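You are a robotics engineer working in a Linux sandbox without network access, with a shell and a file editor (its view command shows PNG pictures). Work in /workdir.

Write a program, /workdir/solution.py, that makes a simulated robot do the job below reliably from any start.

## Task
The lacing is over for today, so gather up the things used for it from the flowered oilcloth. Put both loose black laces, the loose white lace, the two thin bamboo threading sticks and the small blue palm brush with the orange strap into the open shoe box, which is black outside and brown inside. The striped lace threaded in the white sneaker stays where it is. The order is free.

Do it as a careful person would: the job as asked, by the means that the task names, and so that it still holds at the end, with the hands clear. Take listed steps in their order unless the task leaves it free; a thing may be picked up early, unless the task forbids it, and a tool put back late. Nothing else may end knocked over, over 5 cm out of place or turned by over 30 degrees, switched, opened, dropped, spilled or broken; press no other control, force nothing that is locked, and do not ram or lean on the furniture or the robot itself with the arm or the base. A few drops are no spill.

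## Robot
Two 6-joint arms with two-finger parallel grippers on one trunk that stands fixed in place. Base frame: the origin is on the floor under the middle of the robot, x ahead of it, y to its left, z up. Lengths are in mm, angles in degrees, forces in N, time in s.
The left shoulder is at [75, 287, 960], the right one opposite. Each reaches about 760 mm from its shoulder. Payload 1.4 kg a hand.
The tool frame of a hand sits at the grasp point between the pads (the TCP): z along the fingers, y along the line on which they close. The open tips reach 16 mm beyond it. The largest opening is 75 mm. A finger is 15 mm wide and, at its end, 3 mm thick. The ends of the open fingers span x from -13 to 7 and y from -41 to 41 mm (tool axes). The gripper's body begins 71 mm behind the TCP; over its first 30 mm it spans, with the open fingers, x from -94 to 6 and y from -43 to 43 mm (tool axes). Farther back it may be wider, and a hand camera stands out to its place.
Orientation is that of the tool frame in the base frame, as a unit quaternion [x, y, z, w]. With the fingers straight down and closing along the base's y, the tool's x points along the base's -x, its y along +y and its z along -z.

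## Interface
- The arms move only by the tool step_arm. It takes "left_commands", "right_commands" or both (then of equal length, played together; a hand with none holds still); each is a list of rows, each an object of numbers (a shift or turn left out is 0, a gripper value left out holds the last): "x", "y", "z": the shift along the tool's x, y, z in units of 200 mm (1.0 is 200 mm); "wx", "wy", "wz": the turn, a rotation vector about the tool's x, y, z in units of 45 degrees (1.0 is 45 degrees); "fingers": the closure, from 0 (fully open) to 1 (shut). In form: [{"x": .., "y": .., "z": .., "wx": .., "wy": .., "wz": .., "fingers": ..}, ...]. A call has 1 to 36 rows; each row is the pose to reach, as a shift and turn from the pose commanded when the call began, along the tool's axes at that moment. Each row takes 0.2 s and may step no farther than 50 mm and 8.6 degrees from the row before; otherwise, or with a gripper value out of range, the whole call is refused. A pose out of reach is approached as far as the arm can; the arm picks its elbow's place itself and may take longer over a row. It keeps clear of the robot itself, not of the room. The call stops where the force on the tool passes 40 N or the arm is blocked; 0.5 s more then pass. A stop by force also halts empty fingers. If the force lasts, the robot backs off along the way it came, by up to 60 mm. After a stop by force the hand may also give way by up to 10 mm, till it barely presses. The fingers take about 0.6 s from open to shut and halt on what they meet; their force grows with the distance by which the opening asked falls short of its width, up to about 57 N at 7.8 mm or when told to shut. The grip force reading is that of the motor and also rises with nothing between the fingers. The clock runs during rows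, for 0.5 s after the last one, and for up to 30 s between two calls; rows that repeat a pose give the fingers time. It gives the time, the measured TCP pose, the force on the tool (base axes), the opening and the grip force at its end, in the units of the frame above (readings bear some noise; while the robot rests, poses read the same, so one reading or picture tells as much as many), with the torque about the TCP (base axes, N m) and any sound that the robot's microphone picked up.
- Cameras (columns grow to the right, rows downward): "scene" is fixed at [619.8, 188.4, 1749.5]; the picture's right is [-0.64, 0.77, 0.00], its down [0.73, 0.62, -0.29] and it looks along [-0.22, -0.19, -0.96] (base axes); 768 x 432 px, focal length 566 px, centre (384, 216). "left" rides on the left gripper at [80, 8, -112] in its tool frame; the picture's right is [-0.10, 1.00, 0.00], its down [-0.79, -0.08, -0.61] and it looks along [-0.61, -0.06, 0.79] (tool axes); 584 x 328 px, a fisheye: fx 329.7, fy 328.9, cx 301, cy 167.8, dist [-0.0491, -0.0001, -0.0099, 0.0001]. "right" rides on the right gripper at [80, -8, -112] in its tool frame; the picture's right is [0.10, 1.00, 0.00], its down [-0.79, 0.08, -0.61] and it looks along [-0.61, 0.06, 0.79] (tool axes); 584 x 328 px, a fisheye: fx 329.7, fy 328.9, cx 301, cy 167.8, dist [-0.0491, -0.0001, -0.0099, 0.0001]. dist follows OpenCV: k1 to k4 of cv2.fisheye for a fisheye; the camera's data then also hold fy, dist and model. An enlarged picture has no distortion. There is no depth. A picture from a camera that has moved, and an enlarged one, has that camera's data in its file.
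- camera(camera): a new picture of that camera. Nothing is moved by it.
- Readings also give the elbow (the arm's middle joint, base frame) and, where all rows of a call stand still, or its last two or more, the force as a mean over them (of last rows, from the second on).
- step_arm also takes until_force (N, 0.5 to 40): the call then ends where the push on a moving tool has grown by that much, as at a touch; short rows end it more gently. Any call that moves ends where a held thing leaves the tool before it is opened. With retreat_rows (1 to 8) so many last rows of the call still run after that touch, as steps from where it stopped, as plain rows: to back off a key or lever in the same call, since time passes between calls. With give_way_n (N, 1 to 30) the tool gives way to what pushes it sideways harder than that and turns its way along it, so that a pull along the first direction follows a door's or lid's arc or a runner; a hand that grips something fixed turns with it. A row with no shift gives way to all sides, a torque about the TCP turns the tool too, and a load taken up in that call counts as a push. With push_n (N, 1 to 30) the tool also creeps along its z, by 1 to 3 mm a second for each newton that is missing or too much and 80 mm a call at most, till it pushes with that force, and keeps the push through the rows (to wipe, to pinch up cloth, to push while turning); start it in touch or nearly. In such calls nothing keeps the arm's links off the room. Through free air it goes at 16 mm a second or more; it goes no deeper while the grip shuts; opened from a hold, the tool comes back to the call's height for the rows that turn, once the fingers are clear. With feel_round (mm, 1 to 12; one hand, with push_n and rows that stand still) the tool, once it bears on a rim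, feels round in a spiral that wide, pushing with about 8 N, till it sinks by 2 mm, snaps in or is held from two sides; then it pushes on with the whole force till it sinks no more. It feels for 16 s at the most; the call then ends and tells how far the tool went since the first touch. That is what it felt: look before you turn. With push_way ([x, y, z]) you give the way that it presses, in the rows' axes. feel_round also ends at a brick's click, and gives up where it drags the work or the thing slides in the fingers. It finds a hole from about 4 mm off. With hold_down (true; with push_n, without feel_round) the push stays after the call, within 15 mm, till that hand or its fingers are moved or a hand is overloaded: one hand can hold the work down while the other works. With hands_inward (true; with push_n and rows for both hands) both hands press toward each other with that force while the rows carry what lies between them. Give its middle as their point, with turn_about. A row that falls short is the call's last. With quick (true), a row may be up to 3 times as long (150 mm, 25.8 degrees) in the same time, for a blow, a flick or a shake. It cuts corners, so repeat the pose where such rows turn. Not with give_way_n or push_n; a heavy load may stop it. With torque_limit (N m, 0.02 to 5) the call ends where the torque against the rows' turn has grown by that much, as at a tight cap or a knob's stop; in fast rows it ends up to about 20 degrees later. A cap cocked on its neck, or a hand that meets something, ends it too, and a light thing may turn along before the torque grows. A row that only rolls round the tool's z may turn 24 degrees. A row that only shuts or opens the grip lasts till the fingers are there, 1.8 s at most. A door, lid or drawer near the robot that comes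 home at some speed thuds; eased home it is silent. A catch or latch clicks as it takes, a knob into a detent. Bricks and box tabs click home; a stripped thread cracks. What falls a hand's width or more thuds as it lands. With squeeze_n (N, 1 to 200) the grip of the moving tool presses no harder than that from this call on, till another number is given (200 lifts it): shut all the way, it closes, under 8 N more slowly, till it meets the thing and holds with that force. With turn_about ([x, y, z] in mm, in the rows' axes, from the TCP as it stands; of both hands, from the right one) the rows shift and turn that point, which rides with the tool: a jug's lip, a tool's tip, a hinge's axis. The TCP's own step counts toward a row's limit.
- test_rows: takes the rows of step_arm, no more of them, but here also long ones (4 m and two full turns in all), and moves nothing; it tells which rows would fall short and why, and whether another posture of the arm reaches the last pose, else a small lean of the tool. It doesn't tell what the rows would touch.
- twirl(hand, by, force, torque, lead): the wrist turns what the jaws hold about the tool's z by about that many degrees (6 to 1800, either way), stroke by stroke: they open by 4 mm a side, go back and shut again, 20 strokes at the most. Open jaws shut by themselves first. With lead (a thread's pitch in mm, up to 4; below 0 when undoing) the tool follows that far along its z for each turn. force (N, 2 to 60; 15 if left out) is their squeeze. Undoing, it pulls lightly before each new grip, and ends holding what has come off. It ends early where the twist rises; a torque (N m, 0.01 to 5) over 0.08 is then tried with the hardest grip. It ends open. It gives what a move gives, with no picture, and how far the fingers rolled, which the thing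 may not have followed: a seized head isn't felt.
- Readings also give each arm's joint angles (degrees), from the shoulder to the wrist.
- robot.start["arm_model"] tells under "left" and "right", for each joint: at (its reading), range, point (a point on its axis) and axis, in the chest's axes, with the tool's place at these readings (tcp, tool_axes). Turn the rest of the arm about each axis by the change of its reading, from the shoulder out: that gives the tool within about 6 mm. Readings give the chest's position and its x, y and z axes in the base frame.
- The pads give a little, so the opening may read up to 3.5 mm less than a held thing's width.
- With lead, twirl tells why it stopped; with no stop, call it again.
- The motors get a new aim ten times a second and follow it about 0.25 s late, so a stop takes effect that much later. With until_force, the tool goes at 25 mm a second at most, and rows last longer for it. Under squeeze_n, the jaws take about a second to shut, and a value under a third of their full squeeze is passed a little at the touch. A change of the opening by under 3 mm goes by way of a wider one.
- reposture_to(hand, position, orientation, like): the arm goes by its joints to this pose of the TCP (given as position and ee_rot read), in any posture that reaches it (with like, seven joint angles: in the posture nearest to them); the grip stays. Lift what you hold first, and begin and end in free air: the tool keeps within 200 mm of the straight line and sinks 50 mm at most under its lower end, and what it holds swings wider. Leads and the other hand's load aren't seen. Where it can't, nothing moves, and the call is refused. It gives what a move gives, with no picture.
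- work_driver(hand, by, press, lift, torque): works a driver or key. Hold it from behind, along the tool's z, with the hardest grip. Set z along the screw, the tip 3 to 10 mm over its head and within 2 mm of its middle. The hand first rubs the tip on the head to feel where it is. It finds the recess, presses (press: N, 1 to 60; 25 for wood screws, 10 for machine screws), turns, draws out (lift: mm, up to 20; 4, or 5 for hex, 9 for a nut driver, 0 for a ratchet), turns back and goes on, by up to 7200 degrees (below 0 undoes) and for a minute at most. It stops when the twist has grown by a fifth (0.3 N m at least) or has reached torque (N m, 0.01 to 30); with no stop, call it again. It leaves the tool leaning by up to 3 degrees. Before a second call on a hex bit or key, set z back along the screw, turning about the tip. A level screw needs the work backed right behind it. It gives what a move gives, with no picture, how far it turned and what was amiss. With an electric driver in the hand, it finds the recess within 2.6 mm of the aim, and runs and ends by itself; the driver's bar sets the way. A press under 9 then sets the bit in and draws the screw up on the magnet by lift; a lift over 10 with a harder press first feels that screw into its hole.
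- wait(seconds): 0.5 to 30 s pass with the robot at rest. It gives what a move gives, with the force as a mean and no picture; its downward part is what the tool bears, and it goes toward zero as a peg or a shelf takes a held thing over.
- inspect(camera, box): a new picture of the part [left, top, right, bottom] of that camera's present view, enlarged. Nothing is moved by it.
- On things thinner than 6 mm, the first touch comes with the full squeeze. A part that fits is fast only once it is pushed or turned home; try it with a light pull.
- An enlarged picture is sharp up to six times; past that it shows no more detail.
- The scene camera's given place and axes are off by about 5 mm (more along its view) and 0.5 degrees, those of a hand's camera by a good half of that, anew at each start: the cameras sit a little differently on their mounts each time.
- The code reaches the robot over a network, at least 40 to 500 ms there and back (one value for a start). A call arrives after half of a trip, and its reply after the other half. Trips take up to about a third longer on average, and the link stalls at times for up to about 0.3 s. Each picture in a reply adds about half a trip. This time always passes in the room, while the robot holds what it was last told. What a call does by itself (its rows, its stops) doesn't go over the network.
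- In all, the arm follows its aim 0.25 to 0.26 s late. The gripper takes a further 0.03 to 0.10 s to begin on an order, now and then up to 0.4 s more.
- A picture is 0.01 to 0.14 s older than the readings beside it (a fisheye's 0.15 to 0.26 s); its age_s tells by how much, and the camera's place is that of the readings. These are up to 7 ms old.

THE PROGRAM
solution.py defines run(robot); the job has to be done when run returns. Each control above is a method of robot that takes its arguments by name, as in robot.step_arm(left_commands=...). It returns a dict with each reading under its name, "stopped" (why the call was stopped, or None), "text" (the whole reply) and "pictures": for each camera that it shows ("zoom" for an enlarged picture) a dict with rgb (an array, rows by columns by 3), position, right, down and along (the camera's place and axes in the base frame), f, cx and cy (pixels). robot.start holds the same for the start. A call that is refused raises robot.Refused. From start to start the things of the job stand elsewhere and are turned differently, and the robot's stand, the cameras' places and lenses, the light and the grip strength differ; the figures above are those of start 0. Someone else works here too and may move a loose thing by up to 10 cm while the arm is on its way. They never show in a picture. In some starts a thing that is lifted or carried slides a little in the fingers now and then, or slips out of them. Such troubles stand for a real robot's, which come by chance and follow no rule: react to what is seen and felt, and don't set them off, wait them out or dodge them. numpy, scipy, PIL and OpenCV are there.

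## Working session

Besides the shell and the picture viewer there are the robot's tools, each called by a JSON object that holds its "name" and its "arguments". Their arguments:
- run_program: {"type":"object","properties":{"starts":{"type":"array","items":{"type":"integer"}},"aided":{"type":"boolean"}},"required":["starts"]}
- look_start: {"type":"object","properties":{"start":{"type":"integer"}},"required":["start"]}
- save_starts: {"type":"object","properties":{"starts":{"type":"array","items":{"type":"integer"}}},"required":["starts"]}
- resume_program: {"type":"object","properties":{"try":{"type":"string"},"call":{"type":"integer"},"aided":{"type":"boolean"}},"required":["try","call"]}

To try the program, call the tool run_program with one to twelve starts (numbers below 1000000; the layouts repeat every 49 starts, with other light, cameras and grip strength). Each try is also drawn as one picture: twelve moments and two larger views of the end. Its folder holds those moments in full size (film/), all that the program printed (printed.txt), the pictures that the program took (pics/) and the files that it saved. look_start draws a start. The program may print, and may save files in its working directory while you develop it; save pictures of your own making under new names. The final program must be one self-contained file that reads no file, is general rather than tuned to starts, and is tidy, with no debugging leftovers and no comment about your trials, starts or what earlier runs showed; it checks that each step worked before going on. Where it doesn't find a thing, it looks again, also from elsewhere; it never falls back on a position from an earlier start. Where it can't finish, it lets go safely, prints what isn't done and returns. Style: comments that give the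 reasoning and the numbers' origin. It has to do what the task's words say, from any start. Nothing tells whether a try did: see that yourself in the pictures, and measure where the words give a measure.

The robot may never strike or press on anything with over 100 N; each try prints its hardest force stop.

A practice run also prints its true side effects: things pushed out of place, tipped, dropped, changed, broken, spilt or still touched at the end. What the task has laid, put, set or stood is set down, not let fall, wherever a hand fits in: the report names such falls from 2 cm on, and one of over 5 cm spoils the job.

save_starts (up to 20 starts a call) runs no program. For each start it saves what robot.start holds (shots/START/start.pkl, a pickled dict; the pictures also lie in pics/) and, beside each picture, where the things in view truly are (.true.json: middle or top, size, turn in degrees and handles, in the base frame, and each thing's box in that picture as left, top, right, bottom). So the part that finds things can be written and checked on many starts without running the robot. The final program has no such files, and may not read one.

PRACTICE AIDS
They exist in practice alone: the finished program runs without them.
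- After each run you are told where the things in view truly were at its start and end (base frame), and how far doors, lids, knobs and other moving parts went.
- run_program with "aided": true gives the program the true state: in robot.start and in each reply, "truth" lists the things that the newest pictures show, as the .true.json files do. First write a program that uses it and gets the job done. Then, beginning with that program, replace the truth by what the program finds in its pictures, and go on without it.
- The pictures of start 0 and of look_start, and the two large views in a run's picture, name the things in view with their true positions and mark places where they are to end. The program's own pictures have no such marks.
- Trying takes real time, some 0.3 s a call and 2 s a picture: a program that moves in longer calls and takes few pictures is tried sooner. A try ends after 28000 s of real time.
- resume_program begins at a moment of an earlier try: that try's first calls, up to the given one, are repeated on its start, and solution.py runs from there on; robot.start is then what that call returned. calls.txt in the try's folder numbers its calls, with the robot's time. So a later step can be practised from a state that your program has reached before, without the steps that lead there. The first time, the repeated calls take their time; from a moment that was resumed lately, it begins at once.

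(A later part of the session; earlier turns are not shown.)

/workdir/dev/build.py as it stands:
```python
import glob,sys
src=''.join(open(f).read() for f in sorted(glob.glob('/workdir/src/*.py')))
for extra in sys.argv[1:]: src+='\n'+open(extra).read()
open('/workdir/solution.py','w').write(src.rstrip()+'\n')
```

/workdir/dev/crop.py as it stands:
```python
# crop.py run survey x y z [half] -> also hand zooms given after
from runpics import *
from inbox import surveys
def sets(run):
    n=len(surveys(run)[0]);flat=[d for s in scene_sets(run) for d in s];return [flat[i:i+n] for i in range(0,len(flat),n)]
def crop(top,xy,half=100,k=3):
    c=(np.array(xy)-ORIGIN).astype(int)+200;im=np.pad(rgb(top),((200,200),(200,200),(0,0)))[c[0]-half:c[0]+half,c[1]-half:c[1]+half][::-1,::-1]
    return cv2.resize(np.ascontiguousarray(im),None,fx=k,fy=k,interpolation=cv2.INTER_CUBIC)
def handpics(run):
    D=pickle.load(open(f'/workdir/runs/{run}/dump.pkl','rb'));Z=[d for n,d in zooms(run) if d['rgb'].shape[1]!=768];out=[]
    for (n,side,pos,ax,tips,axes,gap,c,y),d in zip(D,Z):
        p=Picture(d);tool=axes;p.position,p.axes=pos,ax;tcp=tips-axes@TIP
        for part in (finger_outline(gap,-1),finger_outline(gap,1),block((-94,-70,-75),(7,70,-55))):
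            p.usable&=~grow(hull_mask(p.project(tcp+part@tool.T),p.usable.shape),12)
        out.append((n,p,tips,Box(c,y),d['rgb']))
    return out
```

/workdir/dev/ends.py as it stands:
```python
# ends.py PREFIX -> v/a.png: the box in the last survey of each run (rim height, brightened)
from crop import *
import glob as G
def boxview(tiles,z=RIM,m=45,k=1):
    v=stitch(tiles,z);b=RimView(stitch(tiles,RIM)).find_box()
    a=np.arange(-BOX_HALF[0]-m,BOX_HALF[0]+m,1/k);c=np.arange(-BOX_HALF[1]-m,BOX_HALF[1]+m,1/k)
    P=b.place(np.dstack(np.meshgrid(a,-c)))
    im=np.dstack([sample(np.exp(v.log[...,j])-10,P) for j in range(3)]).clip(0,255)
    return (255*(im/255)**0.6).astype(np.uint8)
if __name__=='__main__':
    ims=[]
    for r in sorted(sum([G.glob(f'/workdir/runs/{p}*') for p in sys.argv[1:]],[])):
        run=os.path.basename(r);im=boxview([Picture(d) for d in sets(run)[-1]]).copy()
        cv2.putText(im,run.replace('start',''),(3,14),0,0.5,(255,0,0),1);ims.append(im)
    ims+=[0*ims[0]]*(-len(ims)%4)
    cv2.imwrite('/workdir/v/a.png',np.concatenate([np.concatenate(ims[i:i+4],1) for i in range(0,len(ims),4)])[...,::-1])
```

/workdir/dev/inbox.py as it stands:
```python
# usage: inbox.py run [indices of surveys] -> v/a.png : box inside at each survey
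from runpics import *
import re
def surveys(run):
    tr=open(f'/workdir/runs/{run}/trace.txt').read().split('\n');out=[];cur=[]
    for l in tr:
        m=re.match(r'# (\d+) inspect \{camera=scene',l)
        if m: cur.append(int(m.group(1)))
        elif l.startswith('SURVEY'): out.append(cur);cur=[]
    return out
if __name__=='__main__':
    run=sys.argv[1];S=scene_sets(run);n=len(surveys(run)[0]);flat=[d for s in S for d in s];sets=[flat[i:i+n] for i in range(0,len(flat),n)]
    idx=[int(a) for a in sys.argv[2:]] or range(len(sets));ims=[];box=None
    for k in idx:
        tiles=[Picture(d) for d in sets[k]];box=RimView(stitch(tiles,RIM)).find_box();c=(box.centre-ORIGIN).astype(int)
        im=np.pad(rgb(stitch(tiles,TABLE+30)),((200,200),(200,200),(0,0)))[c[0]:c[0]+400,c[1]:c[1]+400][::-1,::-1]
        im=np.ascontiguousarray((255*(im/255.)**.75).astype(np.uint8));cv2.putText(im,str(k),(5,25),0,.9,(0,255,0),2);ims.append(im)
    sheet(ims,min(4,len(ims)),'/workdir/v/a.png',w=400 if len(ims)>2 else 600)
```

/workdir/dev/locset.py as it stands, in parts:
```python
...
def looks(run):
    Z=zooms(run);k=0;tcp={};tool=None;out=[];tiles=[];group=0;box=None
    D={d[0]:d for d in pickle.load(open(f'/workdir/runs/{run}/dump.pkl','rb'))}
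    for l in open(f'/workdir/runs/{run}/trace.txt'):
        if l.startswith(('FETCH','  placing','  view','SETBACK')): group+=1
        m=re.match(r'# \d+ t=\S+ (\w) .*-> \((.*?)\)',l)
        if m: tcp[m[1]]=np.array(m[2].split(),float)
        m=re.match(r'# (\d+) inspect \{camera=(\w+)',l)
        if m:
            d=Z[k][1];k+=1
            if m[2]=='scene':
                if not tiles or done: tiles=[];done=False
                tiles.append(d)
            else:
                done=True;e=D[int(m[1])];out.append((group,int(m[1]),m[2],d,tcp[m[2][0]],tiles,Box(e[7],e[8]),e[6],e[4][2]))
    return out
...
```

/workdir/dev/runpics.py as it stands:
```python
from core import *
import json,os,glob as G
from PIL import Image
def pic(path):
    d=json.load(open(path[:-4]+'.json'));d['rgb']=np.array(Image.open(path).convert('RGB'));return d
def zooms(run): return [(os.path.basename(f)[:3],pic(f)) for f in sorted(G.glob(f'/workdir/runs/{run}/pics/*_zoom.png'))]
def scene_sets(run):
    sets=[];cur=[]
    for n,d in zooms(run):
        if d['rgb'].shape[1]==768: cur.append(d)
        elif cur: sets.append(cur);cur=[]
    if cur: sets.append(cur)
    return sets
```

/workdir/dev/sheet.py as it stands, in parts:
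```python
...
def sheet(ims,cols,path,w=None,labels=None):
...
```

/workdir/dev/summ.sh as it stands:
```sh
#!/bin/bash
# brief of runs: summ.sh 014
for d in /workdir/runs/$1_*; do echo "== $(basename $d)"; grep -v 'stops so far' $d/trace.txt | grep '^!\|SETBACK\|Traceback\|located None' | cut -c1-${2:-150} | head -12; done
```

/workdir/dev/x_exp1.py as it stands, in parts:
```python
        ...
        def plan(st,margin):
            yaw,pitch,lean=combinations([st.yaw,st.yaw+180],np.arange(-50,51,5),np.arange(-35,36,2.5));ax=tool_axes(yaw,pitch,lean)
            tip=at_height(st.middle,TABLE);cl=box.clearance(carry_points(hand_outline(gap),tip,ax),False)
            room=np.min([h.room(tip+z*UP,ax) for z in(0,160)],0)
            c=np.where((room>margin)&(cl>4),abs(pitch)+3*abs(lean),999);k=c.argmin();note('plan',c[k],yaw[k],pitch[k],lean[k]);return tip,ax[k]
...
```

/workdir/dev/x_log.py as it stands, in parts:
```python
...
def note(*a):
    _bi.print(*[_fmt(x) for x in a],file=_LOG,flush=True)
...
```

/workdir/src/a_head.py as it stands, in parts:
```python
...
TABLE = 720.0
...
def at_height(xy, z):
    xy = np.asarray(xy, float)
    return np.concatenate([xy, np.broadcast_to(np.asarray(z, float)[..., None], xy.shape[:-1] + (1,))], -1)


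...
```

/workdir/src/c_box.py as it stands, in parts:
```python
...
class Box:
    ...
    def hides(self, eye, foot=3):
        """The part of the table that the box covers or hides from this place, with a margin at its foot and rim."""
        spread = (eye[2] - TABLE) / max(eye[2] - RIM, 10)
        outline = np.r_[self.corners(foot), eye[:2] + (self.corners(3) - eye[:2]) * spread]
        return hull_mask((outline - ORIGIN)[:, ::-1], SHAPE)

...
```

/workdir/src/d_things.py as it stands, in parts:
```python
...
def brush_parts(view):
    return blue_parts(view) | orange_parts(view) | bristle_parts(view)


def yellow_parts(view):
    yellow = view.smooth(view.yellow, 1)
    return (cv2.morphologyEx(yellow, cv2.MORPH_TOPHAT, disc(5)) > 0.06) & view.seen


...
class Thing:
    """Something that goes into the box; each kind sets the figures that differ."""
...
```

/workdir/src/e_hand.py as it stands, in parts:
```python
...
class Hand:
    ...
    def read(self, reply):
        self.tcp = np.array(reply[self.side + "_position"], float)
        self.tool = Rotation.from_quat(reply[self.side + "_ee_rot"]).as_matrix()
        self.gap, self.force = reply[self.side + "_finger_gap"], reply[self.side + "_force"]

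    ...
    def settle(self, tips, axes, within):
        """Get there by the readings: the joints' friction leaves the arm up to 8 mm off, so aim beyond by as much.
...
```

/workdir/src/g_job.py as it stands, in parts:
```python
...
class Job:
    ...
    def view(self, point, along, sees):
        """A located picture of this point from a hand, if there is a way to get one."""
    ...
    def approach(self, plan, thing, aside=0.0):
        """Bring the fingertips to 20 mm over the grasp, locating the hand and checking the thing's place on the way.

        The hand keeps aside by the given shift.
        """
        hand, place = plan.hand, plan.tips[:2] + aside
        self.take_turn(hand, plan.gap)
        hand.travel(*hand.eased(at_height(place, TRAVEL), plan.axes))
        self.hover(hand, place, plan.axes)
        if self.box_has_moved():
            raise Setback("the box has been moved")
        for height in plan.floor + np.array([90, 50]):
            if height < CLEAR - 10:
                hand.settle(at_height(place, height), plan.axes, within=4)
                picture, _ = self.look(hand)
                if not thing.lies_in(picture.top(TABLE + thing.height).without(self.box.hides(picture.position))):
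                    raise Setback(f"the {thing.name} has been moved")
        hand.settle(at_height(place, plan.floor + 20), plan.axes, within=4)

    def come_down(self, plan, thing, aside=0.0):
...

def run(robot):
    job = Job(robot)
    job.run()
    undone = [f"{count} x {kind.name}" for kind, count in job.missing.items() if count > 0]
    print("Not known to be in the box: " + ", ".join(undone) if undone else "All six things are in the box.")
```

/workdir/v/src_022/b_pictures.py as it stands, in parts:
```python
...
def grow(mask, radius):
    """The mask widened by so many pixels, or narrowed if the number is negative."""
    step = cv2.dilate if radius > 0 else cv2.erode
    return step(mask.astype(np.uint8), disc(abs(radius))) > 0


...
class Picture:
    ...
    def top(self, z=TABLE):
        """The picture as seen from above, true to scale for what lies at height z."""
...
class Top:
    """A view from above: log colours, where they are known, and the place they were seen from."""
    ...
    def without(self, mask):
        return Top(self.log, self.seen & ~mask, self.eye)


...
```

View /workdir/v/a.png

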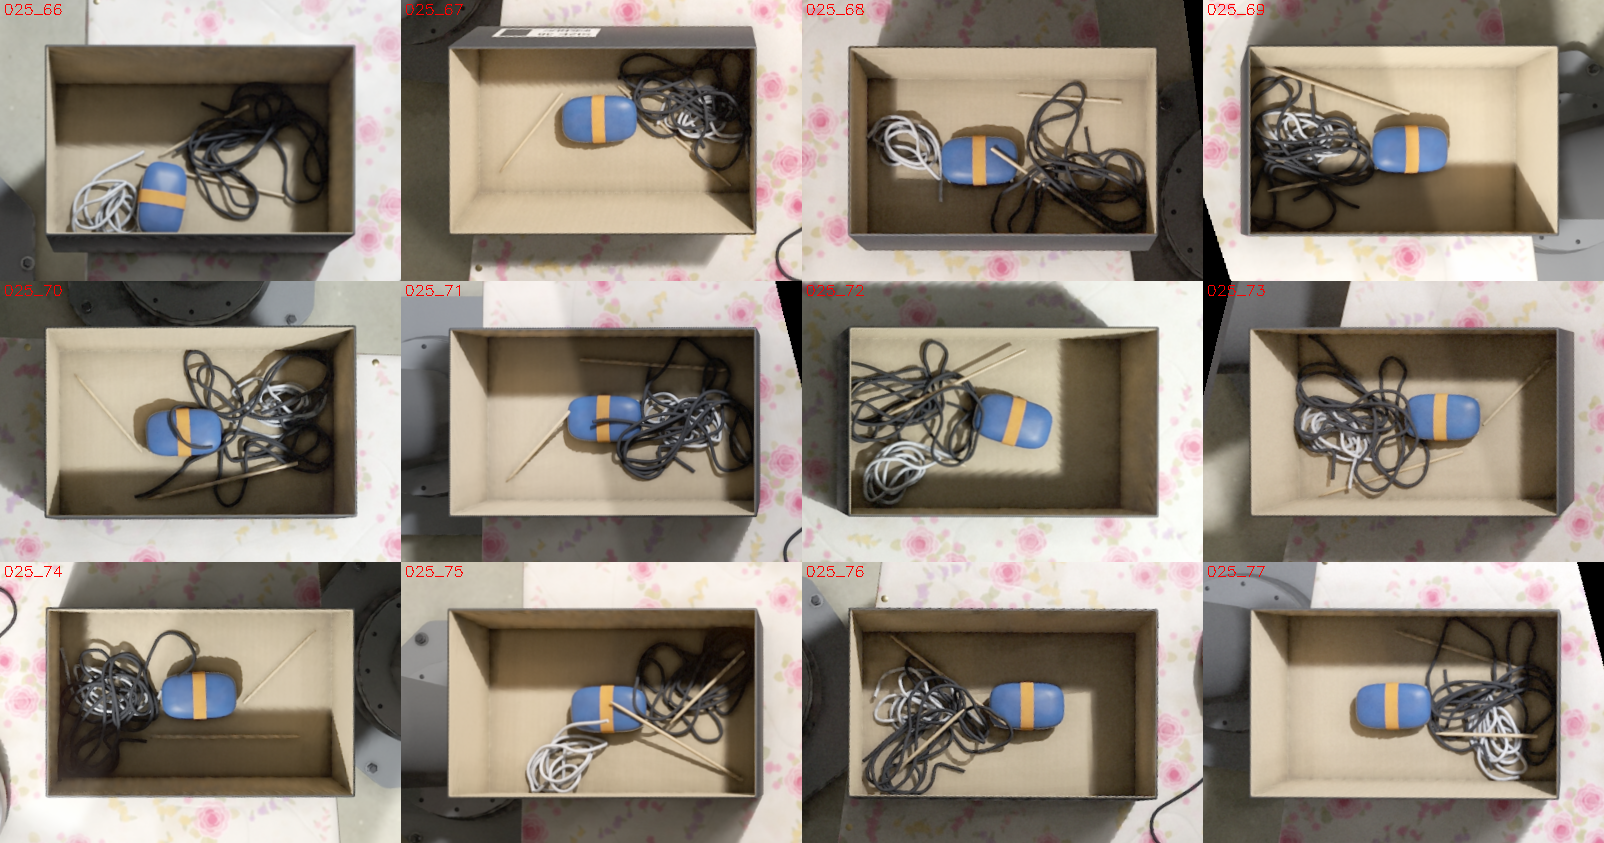

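```bash
cd /workdir/dev; cat > t31.py <<'E'
from crop import *
ims=[]
for run,call,xy in (('024_start61',89,(340.9,-105.4)),('025_start74',90,(412.6,-159.2)),('025_start69',138,(342.1,128))):
    H=[h for h in handpics(run) if h[0]<call][-3:]
    for n,p,tips,b,raw in H:
        t=p.top(TABLE+2).without(b.hides(p.position));im=crop(t,xy,120,2)
        m=crop(Top(np.log(10+255*np.dstack([yellow_parts(t)]*3).astype(np.float32)),t.seen,None),xy,120,2)>128
        im=im.copy();im[m[...,0]&(np.indices(m.shape[:2]).sum(0)%2==0)]=(255,0,0)
        cv2.circle(im,(240,240),6,(0,0,255),1);cv2.putText(im,f'{run} {n} z{tips[2]:.0f}',(5,15),0,0.5,(255,0,255),1);ims.append(im)
sheet(ims,3,'/workdir/v/a.png',w=480)
E
python3 t31.py
```

```text
(no output)
```

View /workdir/v/a.png

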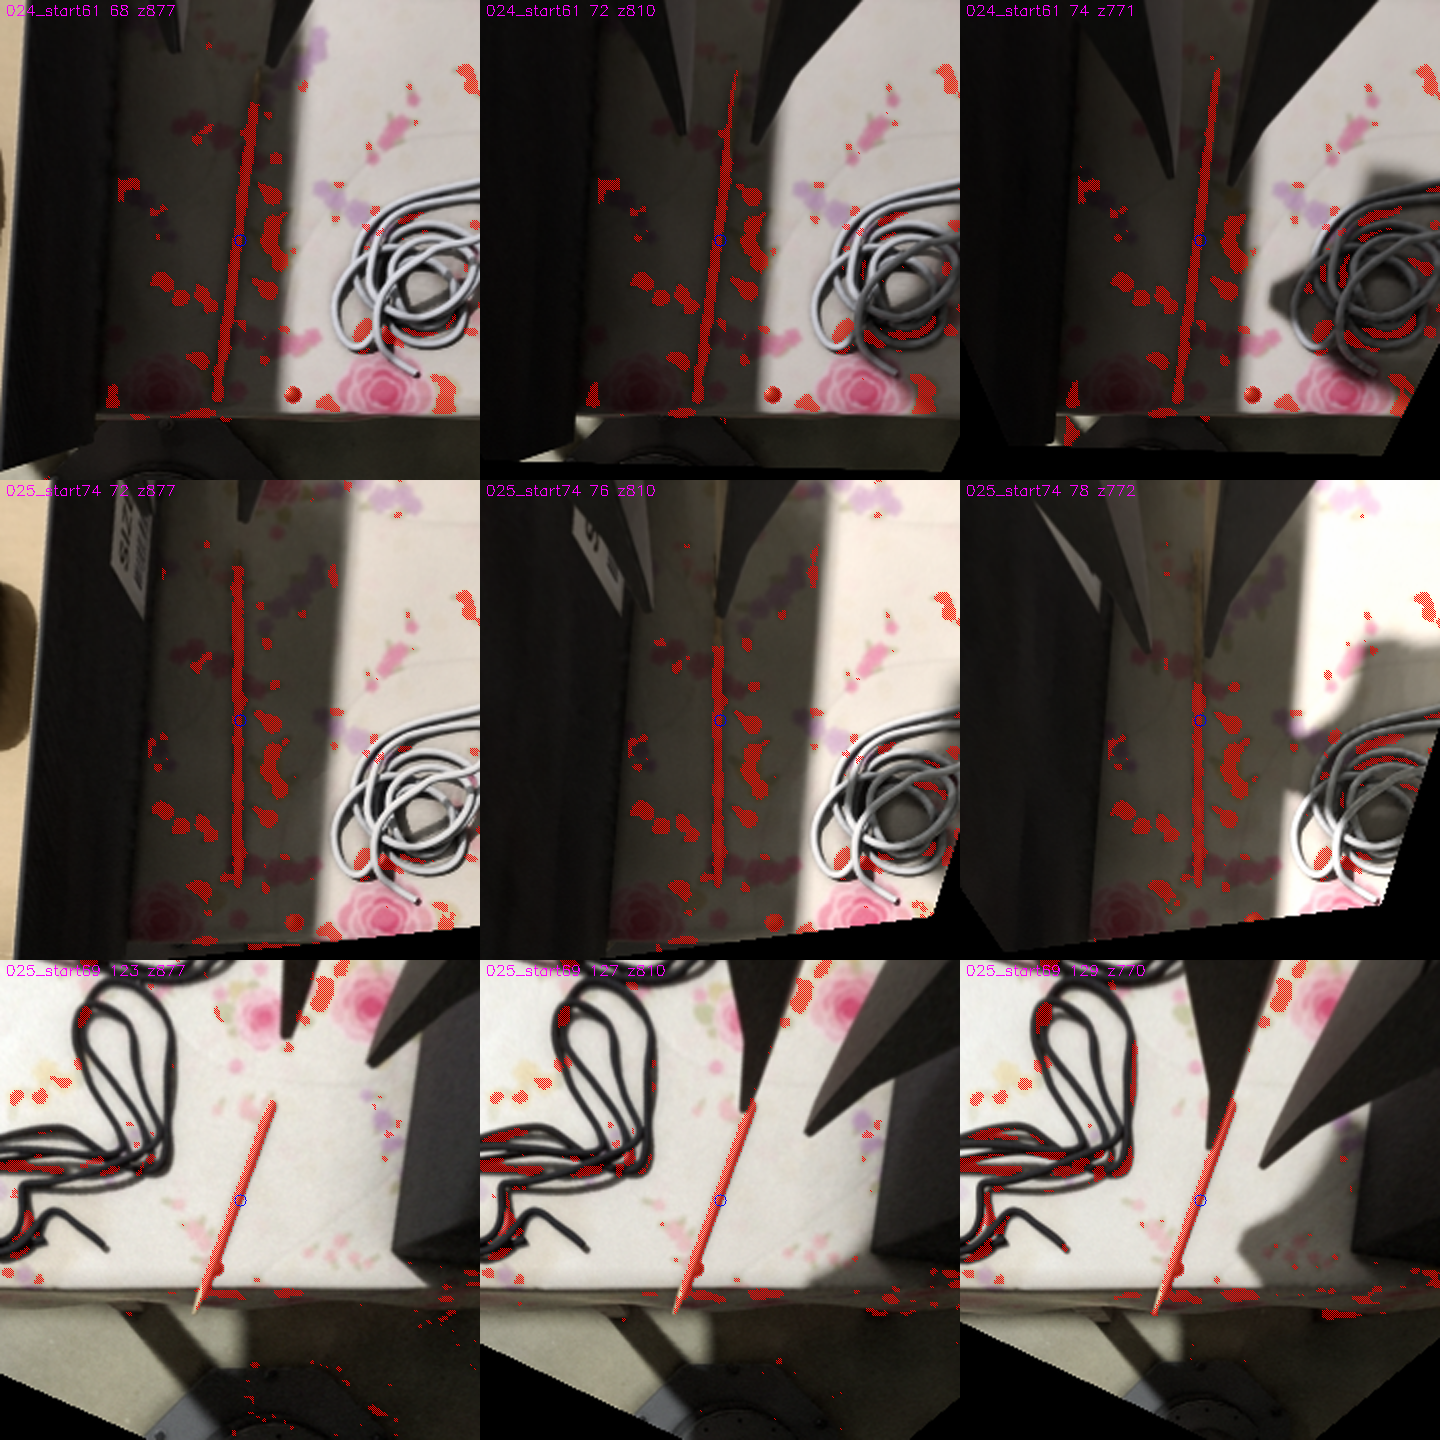

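```bash
cd /workdir; python3 - <<'E'
import glob,re,collections
rows=[]
for d in sorted(glob.glob('runs/02[2-5]_*')+glob.glob('runs/01[89]_*')):
    cur=None
    for l in open(d+'/trace.txt'):
        if l.startswith('FETCH'):
            name=re.match(r'FETCH ([a-z ]+?) \[',l).group(1)
            rake='({hand' in l
            m=re.findall(r'cost=([\d.]+) yaw=(-?[\d.]+) pitch=(-?[\d.]+) lean=(-?[\d.]+)',l)
            cur=[d[5:],name,rake,tuple(map(float,m[-1])) if m else None,'ok'];rows.append(cur)
        elif l.startswith('SETBACK') and cur and cur[4]=='ok': cur[4]=l[8:60].strip()
print(collections.Counter((r[1],r[2],r[4]=='ok') for r in rows))
for r in rows:
    if r[1]=='bamboo stick' and not r[2] and r[3] and (r[3][0]>35 or abs(r[3][3])>=7.5 or r[4]!='ok'): print(r[0],r[3][0],r[3][2:],r[4])
print()
for r in rows:
    if r[1]!='bamboo stick' and r[4]!='ok' and 'moved' not in r[4] or r[2] and r[4]!='ok': print(r)
E
```

```text
Counter({('bamboo stick', False, True): 140, ('black lace', False, True): 125, ('blue palm brush', False, True): 68, ('white lace', False, True): 65, ('bamboo stick', False, False): 22, ('black lace', False, False): 17, ('bamboo stick', True, True): 16, ('lace over the rim', False, False): 7, ('blue palm brush', False, False): 6, ('white lace', False, False): 3, ('lace over the rim', False, True): 2})
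018_start1 54.0 (15.0, -12.5) ok
018_start15 62.0 (35.0, 12.5) ok
018_start34 40.0 (40.0, 0.0) ok
019_start10 30.0 (0.0, 10.0) the fingers did not reach the cloth beside the bambo
019_start10 28.5 (0.0, 7.5) ok
019_start12 35.5 (40.0, -2.5) the left arm stopped: short of its goal
019_start12 38.0 (35.0, -2.5) the left arm stopped: short of its goal
019_start12 40.0 (40.0, 0.0) the left arm stopped: short of its goal
019_start12 49.0 (40.0, -5.0) ok
019_start20 7.5 (0.0, 2.5) something is in the right hand's way
019_start22 55.5 (-30.0, 7.5) the fingers missed the bamboo stick
019_start22 80.5 (-30.0, 7.5) something is in the right hand's way
019_start22 101.5 (-35.0, 5.0) something is in the right hand's way
019_start22 134.0 (-35.0, 7.5) something is in the right hand's way
019_start22 159.0 (-35.0, 7.5) something is in the right hand's way
019_start23 0.0 (0.0, 0.0) held the right hand's camera does not find the cloth
019_start32 22.0 (10.0, 5.0) the fingers missed the bamboo stick
019_start9 71.5 (40.0, 12.5) ok
022_start12 51.0 (30.0, -10.0) ok
022_start22 50.5 (10.0, -12.5) ok
022_start26 37.5 (0.0, 12.5) ok
022_start32 22.0 (10.0, 5.0) held the right arm stopped: short of its goal
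023_start23 0.0 (0.0, 0.0) held the right hand's camera does not find the cloth
023_start37 40.5 (15.0, -10.0) the left arm stopped: stopped in row 4 (left hand):
023_start37 42.5 (20.0, -7.5) ok
023_start39 0.0 (0.0, 0.0) the bamboo stick has been moved
023_start65 0.0 (0.0, 0.0) held the right hand's camera does not find the cloth
024_start50 44.5 (10.0, -12.5) ok
024_start55 28.0 (40.0, 0.0) the bamboo stick has been moved
024_start58 71.5 (40.0, 12.5) ok
024_start59 30.0 (0.0, 10.0) ok
024_start61 0.0 (0.0, 0.0) the fingers missed the bamboo stick
024_start61 35.5 (40.0, -2.5) ok
024_start61 47.0 (-5.0, 12.5) ok
024_start64 62.0 (35.0, 12.5) ok
025_start69 0.0 (0.0, 0.0) the fingers missed the bamboo stick
025_start71 63.0 (-30.0, 10.0) the fingers did not reach the cloth beside the bambo
025_start74 22.5 (0.0, 7.5) the fingers missed the bamboo stick
025_start75 33.5 (-5.0, 10.0) ok
025_start77 58.5 (30.0, -12.5) ok

['018_start1', 'lace over the rim', False, (27.5, 93.43, 5.0, 0.0), 'the fingers missed the lace over the rim']
['018_start1', 'lace over the rim', False, (38.5, 93.42, 5.0, 0.0), 'the fingers missed the lace over the rim']
['018_start1', 'lace over the rim', False, (39.0, 273.41, 10.0, 0.0), "the left hand's camera does not find the cloth's pri"]
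['019_start32', 'black lace', False, (39.04, 315.0, 0.0, 0.0), 'held the left arm stopped: short of its goal']
['019_start32', 'black lace', False, (61.66, 75.0, 0.0, 0.0), "held something is in the left hand's way"]
['022_start25', 'black lace', False, (39.54, 315.0, 0.0, 0.0), "held the left hand's camera does not find the cloth'"]
['022_start25', 'black lace', False, (60.98, 75.0, 0.0, 0.0), "held the left hand's camera does not find the cloth'"]
['022_start25', 'black lace', False, (75.21, 90.0, 0.0, 0.0), "held the left hand's camera does not find the cloth'"]
['022_start27', 'lace over the rim', False, (24.0, -261.43, 0.0, 0.0), 'the fingers missed the lace over the rim']
['022_start27', 'lace over the rim', False, (35.0, -261.51, 0.0, 0.0), 'the fingers missed the lace over the rim']
['023_start23', 'black lace', False, (62.32, 255.0, 0.0, 0.0), "held the left hand's camera does not find the cloth'"]
['023_start25', 'black lace', False, (39.52, 315.0, 0.0, 0.0), "held the left hand's camera does not find the cloth'"]
['023_start25', 'black lace', False, (61.31, 75.0, 0.0, 0.0), "held the left hand's camera does not find the cloth'"]
['023_start38', 'white lace', False, (26.5, 330.0, 0.0, 0.0), 'the right arm stopped: stopped in row 2 (right hand)']
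['023_start38', 'black lace', False, (42.06, 315.0, 0.0, 0.0), 'the left arm stopped: stopped in row 2 (left hand):']
['023_start49', 'black lace', False, (38.17, 315.0, 0.0, 0.0), 'the left arm stopped: stopped in row 2 (left hand):']
['023_start54', 'blue palm brush', False, (0.0, 265.1, 0.0, 0.0), "something is in the right hand's way"]
['024_start38', 'white lace', False, (27.57, 330.0, 0.0, 0.0), "held the right hand's camera does not find the cloth"]
['024_start50', 'lace over the rim', False, (24.0, -86.88, 0.0, 0.0), 'the fingers missed the lace over the rim']
['024_start57', 'lace over the rim', False, None, 'no hand can get at the lace over the rim']
['025_start74', 'black lace', False, (41.58, 315.0, 0.0, 0.0), "held the left hand's camera does not find the cloth'"]
['025_start74', 'black lace', False, (60.62, 75.0, 0.0, 0.0), "held the left hand's camera does not find the cloth'"]
['025_start75', 'white lace', False, (19.88, 345.0, 0.0, 0.0), "held the right hand's camera does not find the cloth"]
```

```bash
cd /workdir; python3 - <<'E'
def sub(f,a,b):
    s=open(f).read(); assert s.count(a)==1,(f,a,s.count(a)); open(f,'w').write(s.replace(a,b))
sub('src/g_job.py','np.array([90, 50]):','np.array([90, 50, 20]):')
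sub('src/g_job.py','''        hand.settle(at_height(place, plan.floor + 20), plan.axes, within=4)
''','')
sub('dev/x_log.py','''def run(robot):
    np.set''','''_lies=Thing.lies_in
def _lies2(self,view):
    place=self.mask&grow(view.seen,-6)
    note('  lies',self.name,round(place.sum()/self.mask.sum(),2),round(float(grow(self.shows(view),self.slack)[place].mean()),2) if place.any() else None,'eye',round(view.eye[2]))
    return _lies(self,view)
Thing.lies_in=_lies2
def run(robot):
    np.set''')
E
cd dev; python3 build.py x_log.py
```

```text
(no output)
```

{"name": "run_program", "arguments": {"starts": [61,78,79,80,81,82,83,84,85,86,87,88]}}

```text
start 61: the program ran to its end; ended at 667 s after 366 calls; force stops 0; side effects: none; picture: runs/026_start61/film.png
truly, at the start (base frame, mm): black lace middle [320.0, 321.0, 725.0]; shoe box middle [393.0, 44.0, 778.0], turned 177.0 degrees; black lace middle [445.0, 325.0, 725.0]; bamboo lacing stick middle [339.0, -115.0, 722.0], turned -7.0 degrees; short bamboo stick middle [319.0, 194.0, 722.0], turned 162.0 degrees; white lace middle [319.0, -203.0, 727.0]; blue palm brush middle [508.0, -129.0, 735.0], turned -48.0 degrees
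truly, at the end (base frame, mm): black lace middle [465.0, 68.0, 734.0]; shoe box middle [393.0, 44.0, 778.0], turned 177.0 degrees; black lace middle [476.0, 61.0, 740.0]; bamboo lacing stick middle [445.0, 3.0, 741.0], turned 145.0 degrees; short bamboo stick middle [411.0, 93.0, 726.0], turned -167.0 degrees; white lace middle [488.0, 41.0, 731.0]; blue palm brush middle [359.0, 43.0, 738.0], turned -2.0 degrees
All six things are in the box.

start 78: the program ran to its end; ended at 557 s after 352 calls; force stops 0; side effects: none; picture: runs/026_start78/film.png
truly, at the start (base frame, mm): black lace middle [370.0, 321.0, 725.0]; shoe box middle [439.0, 29.0, 778.0], turned -159.0 degrees; black lace middle [495.0, 325.0, 725.0]; bamboo lacing stick middle [439.0, -140.0, 722.0], turned 1.0 degrees; short bamboo stick middle [450.0, 220.0, 722.0], turned -179.0 degrees; white lace middle [369.0, -203.0, 727.0]; blue palm brush middle [583.0, -237.0, 735.0], turned 71.0 degrees
truly, at the end (base frame, mm): black lace middle [505.0, 79.0, 732.0]; shoe box middle [439.0, 29.0, 778.0], turned -159.0 degrees; black lace middle [478.0, 97.0, 740.0]; bamboo lacing stick middle [495.0, 25.0, 733.0], turned 151.0 degrees; short bamboo stick middle [470.0, -10.0, 732.0], turned -162.0 degrees; white lace middle [463.0, 37.0, 733.0]; blue palm brush middle [387.0, 41.0, 738.0], turned 110.0 degrees
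All six things are in the box.

start 79: the program ran to its end; ended at 689 s after 406 calls; force stops 0; side effects: none; picture: runs/026_start79/film.png
truly, at the start (base frame, mm): black lace middle [370.0, 271.0, 725.0]; shoe box middle [444.0, 61.0, 778.0], turned 4.0 degrees; black lace middle [495.0, 275.0, 725.0]; bamboo lacing stick middle [389.0, -103.0, 722.0], turned 2.0 degrees; short bamboo stick middle [380.0, 175.0, 722.0], turned -180.0 degrees; white lace middle [369.0, -253.0, 727.0]; blue palm brush middle [546.0, -190.0, 735.0], turned -125.0 degrees
truly, at the end (base frame, mm): black lace middle [371.0, 36.0, 730.0]; shoe box middle [444.0, 61.0, 778.0], turned 3.0 degrees; black lace middle [366.0, 51.0, 735.0]; bamboo lacing stick middle [379.0, 88.0, 726.0], turned -27.0 degrees; short bamboo stick middle [366.0, 31.0, 741.0], turned -164.0 degrees; white lace middle [400.0, 11.0, 731.0]; blue palm brush middle [493.0, 64.0, 738.0], turned -176.0 degrees
Trying again: the blue palm brush has been moved.
All six things are in the box.

start 80: the program ran to its end; ended at 551 s after 346 calls; force stops 0; side effects: none; picture: runs/026_start80/film.png
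truly, at the start (base frame, mm): black lace middle [320.0, 271.0, 725.0]; shoe box middle [361.0, 43.0, 778.0], turned -1.0 degrees; black lace middle [445.0, 275.0, 725.0]; bamboo lacing stick middle [460.0, -158.0, 722.0], turned -153.0 degrees; short bamboo stick middle [346.0, 181.0, 722.0], turned 27.0 degrees; white lace middle [319.0, -253.0, 727.0]; blue palm brush middle [526.0, -289.0, 735.0], turned -107.0 degrees
truly, at the end (base frame, mm): black lace middle [469.0, 65.0, 733.0]; shoe box middle [361.0, 43.0, 778.0], turned -1.0 degrees; black lace middle [425.0, 60.0, 735.0]; bamboo lacing stick middle [346.0, 27.0, 726.0], turned -165.0 degrees; short bamboo stick middle [396.0, -21.0, 726.0], turned -17.0 degrees; white lace middle [468.0, 13.0, 731.0]; blue palm brush middle [331.0, 52.0, 740.0], turned -1.0 degrees
All six things are in the box.

start 81: the program ran to its end; ended at 674 s after 357 calls; force stops 0; side effects: none; picture: runs/026_start81/film.png
truly, at the start (base frame, mm): black lace middle [420.0, 271.0, 725.0]; shoe box middle [484.0, -4.0, 778.0], turned 166.0 degrees; black lace middle [545.0, 275.0, 725.0]; bamboo lacing stick middle [557.0, -168.0, 722.0], turned 164.0 degrees; short bamboo stick middle [443.0, 157.0, 722.0], turned 5.0 degrees; white lace middle [419.0, -253.0, 727.0]; blue palm brush middle [614.0, -257.0, 734.0], turned 108.0 degrees
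truly, at the end (base frame, mm): black lace middle [563.0, 10.0, 731.0]; shoe box middle [484.0, -4.0, 778.0], turned 166.0 degrees; black lace middle [575.0, 15.0, 735.0]; bamboo lacing stick middle [447.0, 46.0, 726.0], turned -32.0 degrees; short bamboo stick middle [408.0, -24.0, 726.0], turned 20.0 degrees; white lace middle [393.0, 28.0, 733.0]; blue palm brush middle [509.0, -27.0, 738.0], turned 152.0 degrees
All six things are in the box.

start 82: the program ran to its end; ended at 635 s after 357 calls; force stops 0; side effects: none; picture: runs/026_start82/film.png
truly, at the start (base frame, mm): black lace middle [320.0, 221.0, 725.0]; shoe box middle [397.0, -56.0, 778.0], turned -174.0 degrees; black lace middle [445.0, 225.0, 725.0]; bamboo lacing stick middle [348.0, -199.0, 722.0], turned -174.0 degrees; short bamboo stick middle [371.0, 82.0, 722.0], turned 172.0 degrees; white lace middle [319.0, -303.0, 727.0]; blue palm brush middle [474.0, -256.0, 734.0], turned 107.0 degrees
truly, at the end (base frame, mm): black lace middle [308.0, -21.0, 735.0]; shoe box middle [397.0, -56.0, 778.0], turned -174.0 degrees; black lace middle [463.0, -4.0, 733.0]; bamboo lacing stick middle [431.0, -99.0, 728.0], turned -174.0 degrees; short bamboo stick middle [483.0, -76.0, 726.0], turned 142.0 degrees; white lace middle [465.0, -4.0, 731.0]; blue palm brush middle [382.0, -59.0, 738.0], turned -174.0 degrees
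All six things are in the box.

start 83: the program ran to its end; ended at 555 s after 344 calls; force stops 0; side effects: none; picture: runs/026_start83/film.png
truly, at the start (base frame, mm): black lace middle [420.0, 321.0, 725.0]; shoe box middle [465.0, 60.0, 778.0], turned 180.0 degrees; black lace middle [545.0, 325.0, 725.0]; bamboo lacing stick middle [446.0, -104.0, 722.0], turned -163.0 degrees; short bamboo stick middle [388.0, 201.0, 722.0], turned 153.0 degrees; white lace middle [419.0, -203.0, 727.0]; blue palm brush middle [640.0, -159.0, 735.0], turned 137.0 degrees
truly, at the end (base frame, mm): black lace middle [458.0, 75.0, 733.0]; shoe box middle [465.0, 60.0, 778.0], turned 180.0 degrees; black lace middle [420.0, 51.0, 737.0]; bamboo lacing stick middle [470.0, 48.0, 726.0], turned -180.0 degrees; short bamboo stick middle [505.0, -16.0, 731.0], turned 166.0 degrees; white lace middle [381.0, 109.0, 731.0]; blue palm brush middle [527.0, 64.0, 741.0], turned 168.0 degrees
All six things are in the box.

start 84: the program ran to its end; ended at 531 s after 356 calls; force stops 0; side effects: none; picture: runs/026_start84/film.png
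truly, at the start (base frame, mm): black lace middle [370.0, 271.0, 725.0]; shoe box middle [415.0, 10.0, 778.0], turned 180.0 degrees; black lace middle [495.0, 275.0, 725.0]; bamboo lacing stick middle [361.0, -148.0, 722.0], turned -34.0 degrees; short bamboo stick middle [355.0, 163.0, 722.0], turned 156.0 degrees; white lace middle [369.0, -253.0, 727.0]; blue palm brush middle [572.0, -284.0, 735.0], turned -19.0 degrees
truly, at the end (base frame, mm): black lace middle [334.0, 22.0, 731.0]; shoe box middle [415.0, 10.0, 778.0], turned 180.0 degrees; black lace middle [341.0, 29.0, 737.0]; bamboo lacing stick middle [385.0, -18.0, 726.0], turned 0.0 degrees; short bamboo stick middle [407.0, 60.0, 726.0], turned -149.0 degrees; white lace middle [375.0, -36.0, 732.0]; blue palm brush middle [470.0, 8.0, 738.0], turned 0.0 degrees
All six things are in the box.

start 85: the program ran to its end; ended at 646 s after 355 calls; force stops 0; side effects: none; picture: runs/026_start85/film.png
truly, at the start (base frame, mm): black lace middle [320.0, 221.0, 725.0]; shoe box middle [365.0, -40.0, 778.0], turned 180.0 degrees; black lace middle [445.0, 225.0, 725.0]; bamboo lacing stick middle [468.0, -259.0, 722.0], turned -8.0 degrees; short bamboo stick middle [312.0, 106.0, 722.0], turned -31.0 degrees; white lace middle [319.0, -303.0, 727.0]; blue palm brush middle [423.0, -330.0, 734.0], turned 99.0 degrees
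truly, at the end (base frame, mm): black lace middle [445.0, -9.0, 731.0]; shoe box middle [365.0, -40.0, 778.0], turned -180.0 degrees; black lace middle [445.0, 3.0, 742.0]; bamboo lacing stick middle [407.0, -91.0, 726.0], turned -2.0 degrees; short bamboo stick middle [441.0, -49.0, 726.0], turned -32.0 degrees; white lace middle [287.0, -1.0, 735.0]; blue palm brush middle [348.0, -40.0, 738.0], turned -1.0 degrees
Trying again: the blue palm brush has been moved.
All six things are in the box.

start 86: the program ran to its end; ended at 616 s after 352 calls; force stops 0; side effects: none; picture: runs/026_start86/film.png
truly, at the start (base frame, mm): black lace middle [320.0, 221.0, 725.0]; shoe box middle [375.0, -40.0, 778.0], turned 1.0 degrees; black lace middle [445.0, 225.0, 725.0]; bamboo lacing stick middle [323.0, -228.0, 722.0], turned 14.0 degrees; short bamboo stick middle [351.0, 92.0, 722.0], turned 177.0 degrees; white lace middle [319.0, -303.0, 727.0]; blue palm brush middle [543.0, -327.0, 735.0], turned 11.0 degrees
truly, at the end (base frame, mm): black lace middle [303.0, -50.0, 735.0]; shoe box middle [375.0, -40.0, 778.0], turned 1.0 degrees; black lace middle [309.0, -28.0, 737.0]; bamboo lacing stick middle [341.0, 12.0, 726.0], turned 3.0 degrees; short bamboo stick middle [306.0, -80.0, 726.0], turned -173.0 degrees; white lace middle [294.0, -54.0, 730.0]; blue palm brush middle [418.0, -40.0, 738.0], turned 1.0 degrees
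All six things are in the box.

start 87: the program ran to its end; ended at 563 s after 355 calls; force stops 0; side effects: none; picture: runs/026_start87/film.png
truly, at the start (base frame, mm): black lace middle [370.0, 271.0, 725.0]; shoe box middle [415.0, 10.0, 778.0], turned -180.0 degrees; black lace middle [495.0, 275.0, 725.0]; bamboo lacing stick middle [389.0, -171.0, 722.0], turned -162.0 degrees; short bamboo stick middle [380.0, 156.0, 722.0], turned -141.0 degrees; white lace middle [369.0, -252.0, 727.0]; blue palm brush middle [538.0, -277.0, 734.0], turned 106.0 degrees
truly, at the end (base frame, mm): black lace middle [496.0, 9.0, 736.0]; shoe box middle [415.0, 10.0, 778.0], turned -180.0 degrees; black lace middle [499.0, -1.0, 738.0]; bamboo lacing stick middle [478.0, -24.0, 726.0], turned -42.0 degrees; short bamboo stick middle [434.0, 38.0, 736.0], turned 72.0 degrees; white lace middle [507.0, 4.0, 730.0]; blue palm brush middle [380.0, 14.0, 738.0], turned 2.0 degrees
All six things are in the box.

start 88: the program ran to its end; ended at 614 s after 346 calls; force stops 0; side effects: none; picture: runs/026_start88/film.png
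truly, at the start (base frame, mm): black lace middle [420.0, 271.0, 725.0]; shoe box middle [465.0, 10.0, 778.0], turned 180.0 degrees; black lace middle [545.0, 275.0, 725.0]; bamboo lacing stick middle [483.0, -155.0, 722.0], turned 13.0 degrees; short bamboo stick middle [448.0, 166.0, 722.0], turned -134.0 degrees; white lace middle [419.0, -253.0, 727.0]; blue palm brush middle [550.0, -225.0, 734.0], turned 114.0 degrees
truly, at the end (base frame, mm): black lace middle [488.0, 21.0, 734.0]; shoe box middle [465.0, 10.0, 778.0], turned 180.0 degrees; black lace middle [493.0, -11.0, 738.0]; bamboo lacing stick middle [476.0, 57.0, 726.0], turned -17.0 degrees; short bamboo stick middle [510.0, -55.0, 726.0], turned -156.0 degrees; white lace middle [488.0, 3.0, 730.0]; blue palm brush middle [406.0, -21.0, 738.0], turned 89.0 degrees
All six things are in the box.
```

```bash
cd /workdir/dev; python3 ends.py 026; cd ..; python3 - <<'E'
import glob,re,collections,numpy as np
S=collections.defaultdict(list);E=collections.defaultdict(list)
for d in sorted(glob.glob('runs/026_*')):
    k=0;last=None
    for l in open(d+'/trace.txt'):
        if l.startswith('FETCH'): k=0
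        if l.startswith('  located'):
            v=re.findall(r'-?\d+\.?\d*(?:e[-+]?\d+)?',l);prev=last;last=None if 'None' in l else np.array(list(map(float,v[:6])))
        m=re.match(r'  lies ([a-z ]+) ([\d.]+) ([\d.]+|None)',l)
        if m:
            S[m.group(1),k].append((float(m.group(3)) if m.group(3)!='None' else -1,float(m.group(2)),d[-2:]))
            E[k].append(None if last is None else 0 if prev is None else np.linalg.norm((last-prev)[:2]));k+=1
        if l.startswith('  down') : 
            v=list(map(float,re.findall(r'-?\d+\.?\d*',l)));E['down'].append(v[-1]-720)
for k in sorted(S): print(k,sorted(S[k])[:4])
for k in (0,1,2): print(k,'unlocated',sum(e is None for e in E[k]),'of',len(E[k]),'step',np.percentile([e for e in E[k] if e is not None],[50,90,100]).round(1))
print('down',np.percentile(E['down'],[0,10,50,90,100]).round(1))
E
dev/summ.sh 026 120 | grep -v '^==' | sort | cut -c1-70 | uniq -c | sort -rn | grep -v 'located None' | head
```

```text
('bamboo stick', 0) [(0.99, 0.68, '87'), (1.0, 0.49, '82'), (1.0, 0.56, '87'), (1.0, 0.66, '80')]
('bamboo stick', 1) [(0.97, 0.55, '87'), (1.0, 0.37, '82'), (1.0, 0.44, '87'), (1.0, 0.48, '83')]
('bamboo stick', 2) [(-1, 0.0, '83'), (0.93, 0.45, '87'), (1.0, 0.33, '87'), (1.0, 0.34, '82')]
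('black lace', 0) [(1.0, 0.91, '85'), (1.0, 0.96, '78'), (1.0, 0.98, '61'), (1.0, 0.98, '80')]
('black lace', 1) [(0.99, 0.94, '80'), (0.99, 0.98, '81'), (1.0, 0.79, '85'), (1.0, 0.9, '61')]
('black lace', 2) [(0.99, 0.88, '86'), (0.99, 0.89, '84'), (0.99, 0.92, '81'), (1.0, 0.75, '85')]
('blue palm brush', 0) [(0.81, 1.0, '79'), (0.91, 1.0, '79'), (0.97, 1.0, '85'), (0.97, 1.0, '85')]
('blue palm brush', 1) [(0.08, 1.0, '79'), (0.39, 1.0, '85'), (0.79, 0.8, '79'), (0.98, 0.37, '83')]
('blue palm brush', 2) [(-1, 0.0, '83'), (0.82, 1.0, '88'), (0.87, 0.99, '85'), (0.89, 1.0, '87')]
('white lace', 0) [(0.96, 1.0, '81'), (0.96, 1.0, '84'), (0.97, 1.0, '79'), (0.97, 1.0, '80')]
('white lace', 1) [(0.96, 1.0, '79'), (0.96, 1.0, '81'), (0.96, 1.0, '84'), (0.97, 1.0, '80')]
('white lace', 2) [(0.89, 0.94, '79'), (0.9, 0.95, '87'), (0.91, 0.95, '83'), (0.92, 0.94, '88')]
0 unlocated 0 of 75 step [0.9 2.1 3. ]
1 unlocated 0 of 75 step [0.5 1.1 2.3]
2 unlocated 2 of 73 step [0.5 1.2 2.8]
down [-7.8 -6.2 -1.1  2.3  5.6]
      2 SETBACK the blue palm brush has been moved
```

View /workdir/v/a.png

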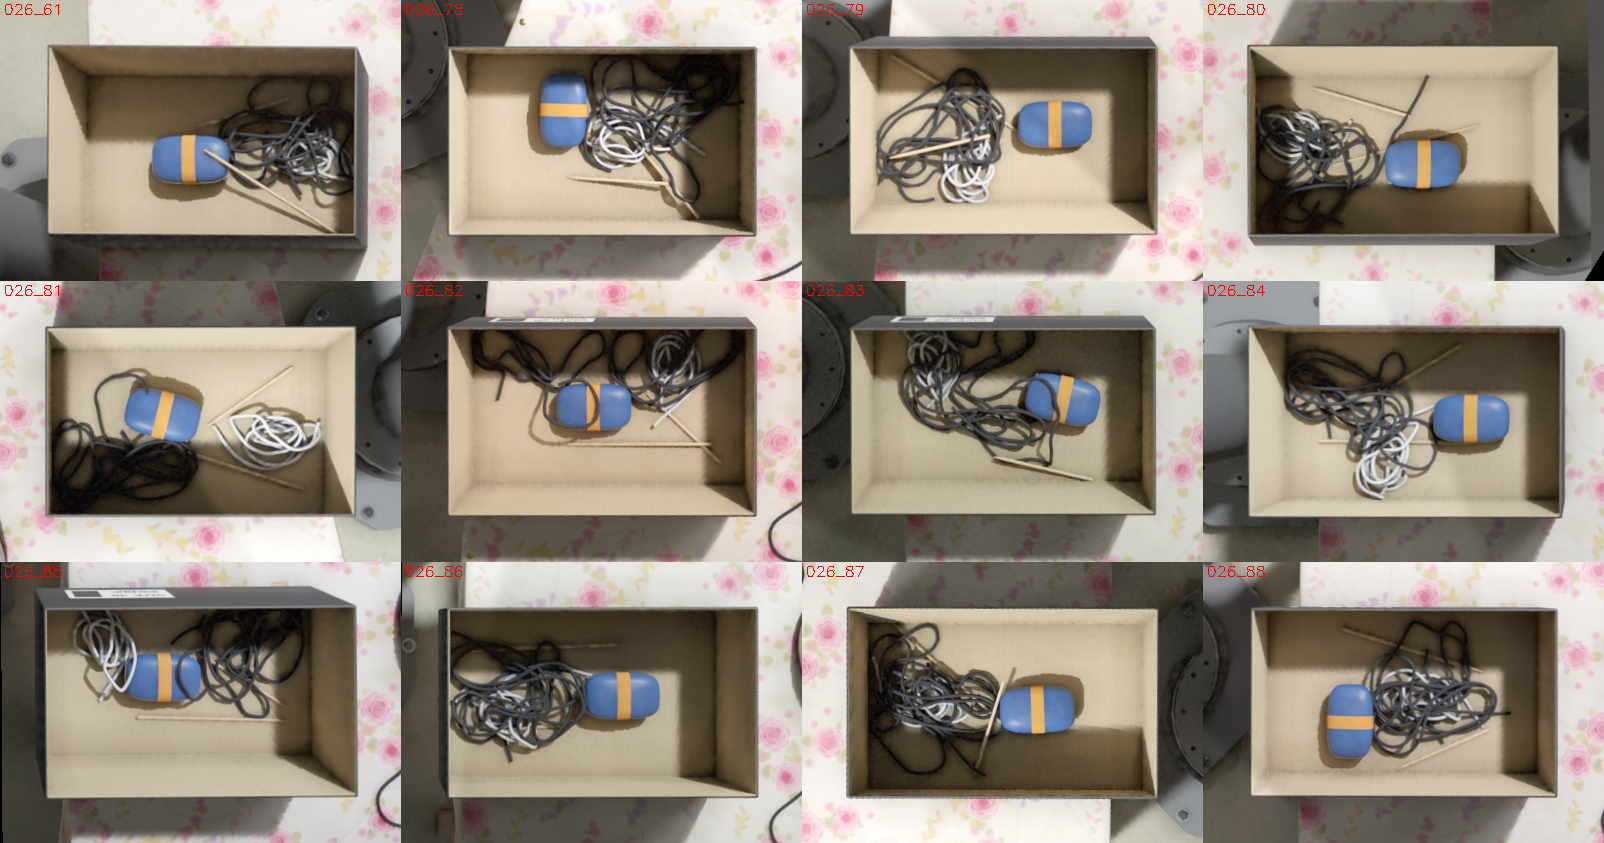

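```bash
cd /workdir/dev; grep -n 'FETCH blue\|lies blue' ../runs/026_start79/trace.txt | cut -c1-200; cat > t32.py <<'E'
from crop import *
import re
ims=[];run='026_start79';xy=None;calls=[];n=0
for l in open(f'/workdir/runs/{run}/trace.txt'):
    if l.startswith('# '): n=int(l.split()[1])
    if l.startswith('FETCH'): xy=list(map(float,re.findall(r'-?\d+\.?\d*',l)[:2]))
    if l.startswith('  lies blue'): calls.append((n,xy))
H={h[0]:h for h in handpics(run)}
for n,xy in calls:
    _,p,tips,b,raw=H[n]
    t=p.top(TABLE+19).without(b.hides(p.position));im=crop(t,xy,80,2)
    m=crop(Top(np.log(10+255*np.dstack([brush_parts(t)]*3).astype(np.float32)),t.seen,None),xy,80,2)>128
    i2=im.copy();i2[m[...,0]]=(255,0,0);cv2.putText(im,f'{n} z{tips[2]:.0f}',(5,15),0,0.5,(255,0,255),1);ims.append(np.vstack([im,i2]))
sheet(ims,5,'/workdir/v/a.png',w=320)
E
python3 t32.py
```

```text
14:FETCH blue palm brush [ 543.9 -178.3] {hand=right tips=[ 544.  -178.4  720. ] gap=75 cost=10.5 yaw=55.66 pitch=15 lean=0 floor=721.55} None
31:  lies blue palm brush 1 0.91 eye 916
36:  lies blue palm brush 1 0.08 eye 877
51:FETCH blue palm brush [558.5 -98. ] {hand=right tips=[558.3 -97.9 720. ] gap=75 cost=24.5 yaw=51.92 pitch=35 lean=0 floor=723.44} None
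65:  lies blue palm brush 1 0.81 eye 874
70:  lies blue palm brush 0.8 0.79 eye 833
74:  lies blue palm brush 0.06 1 eye 802
```

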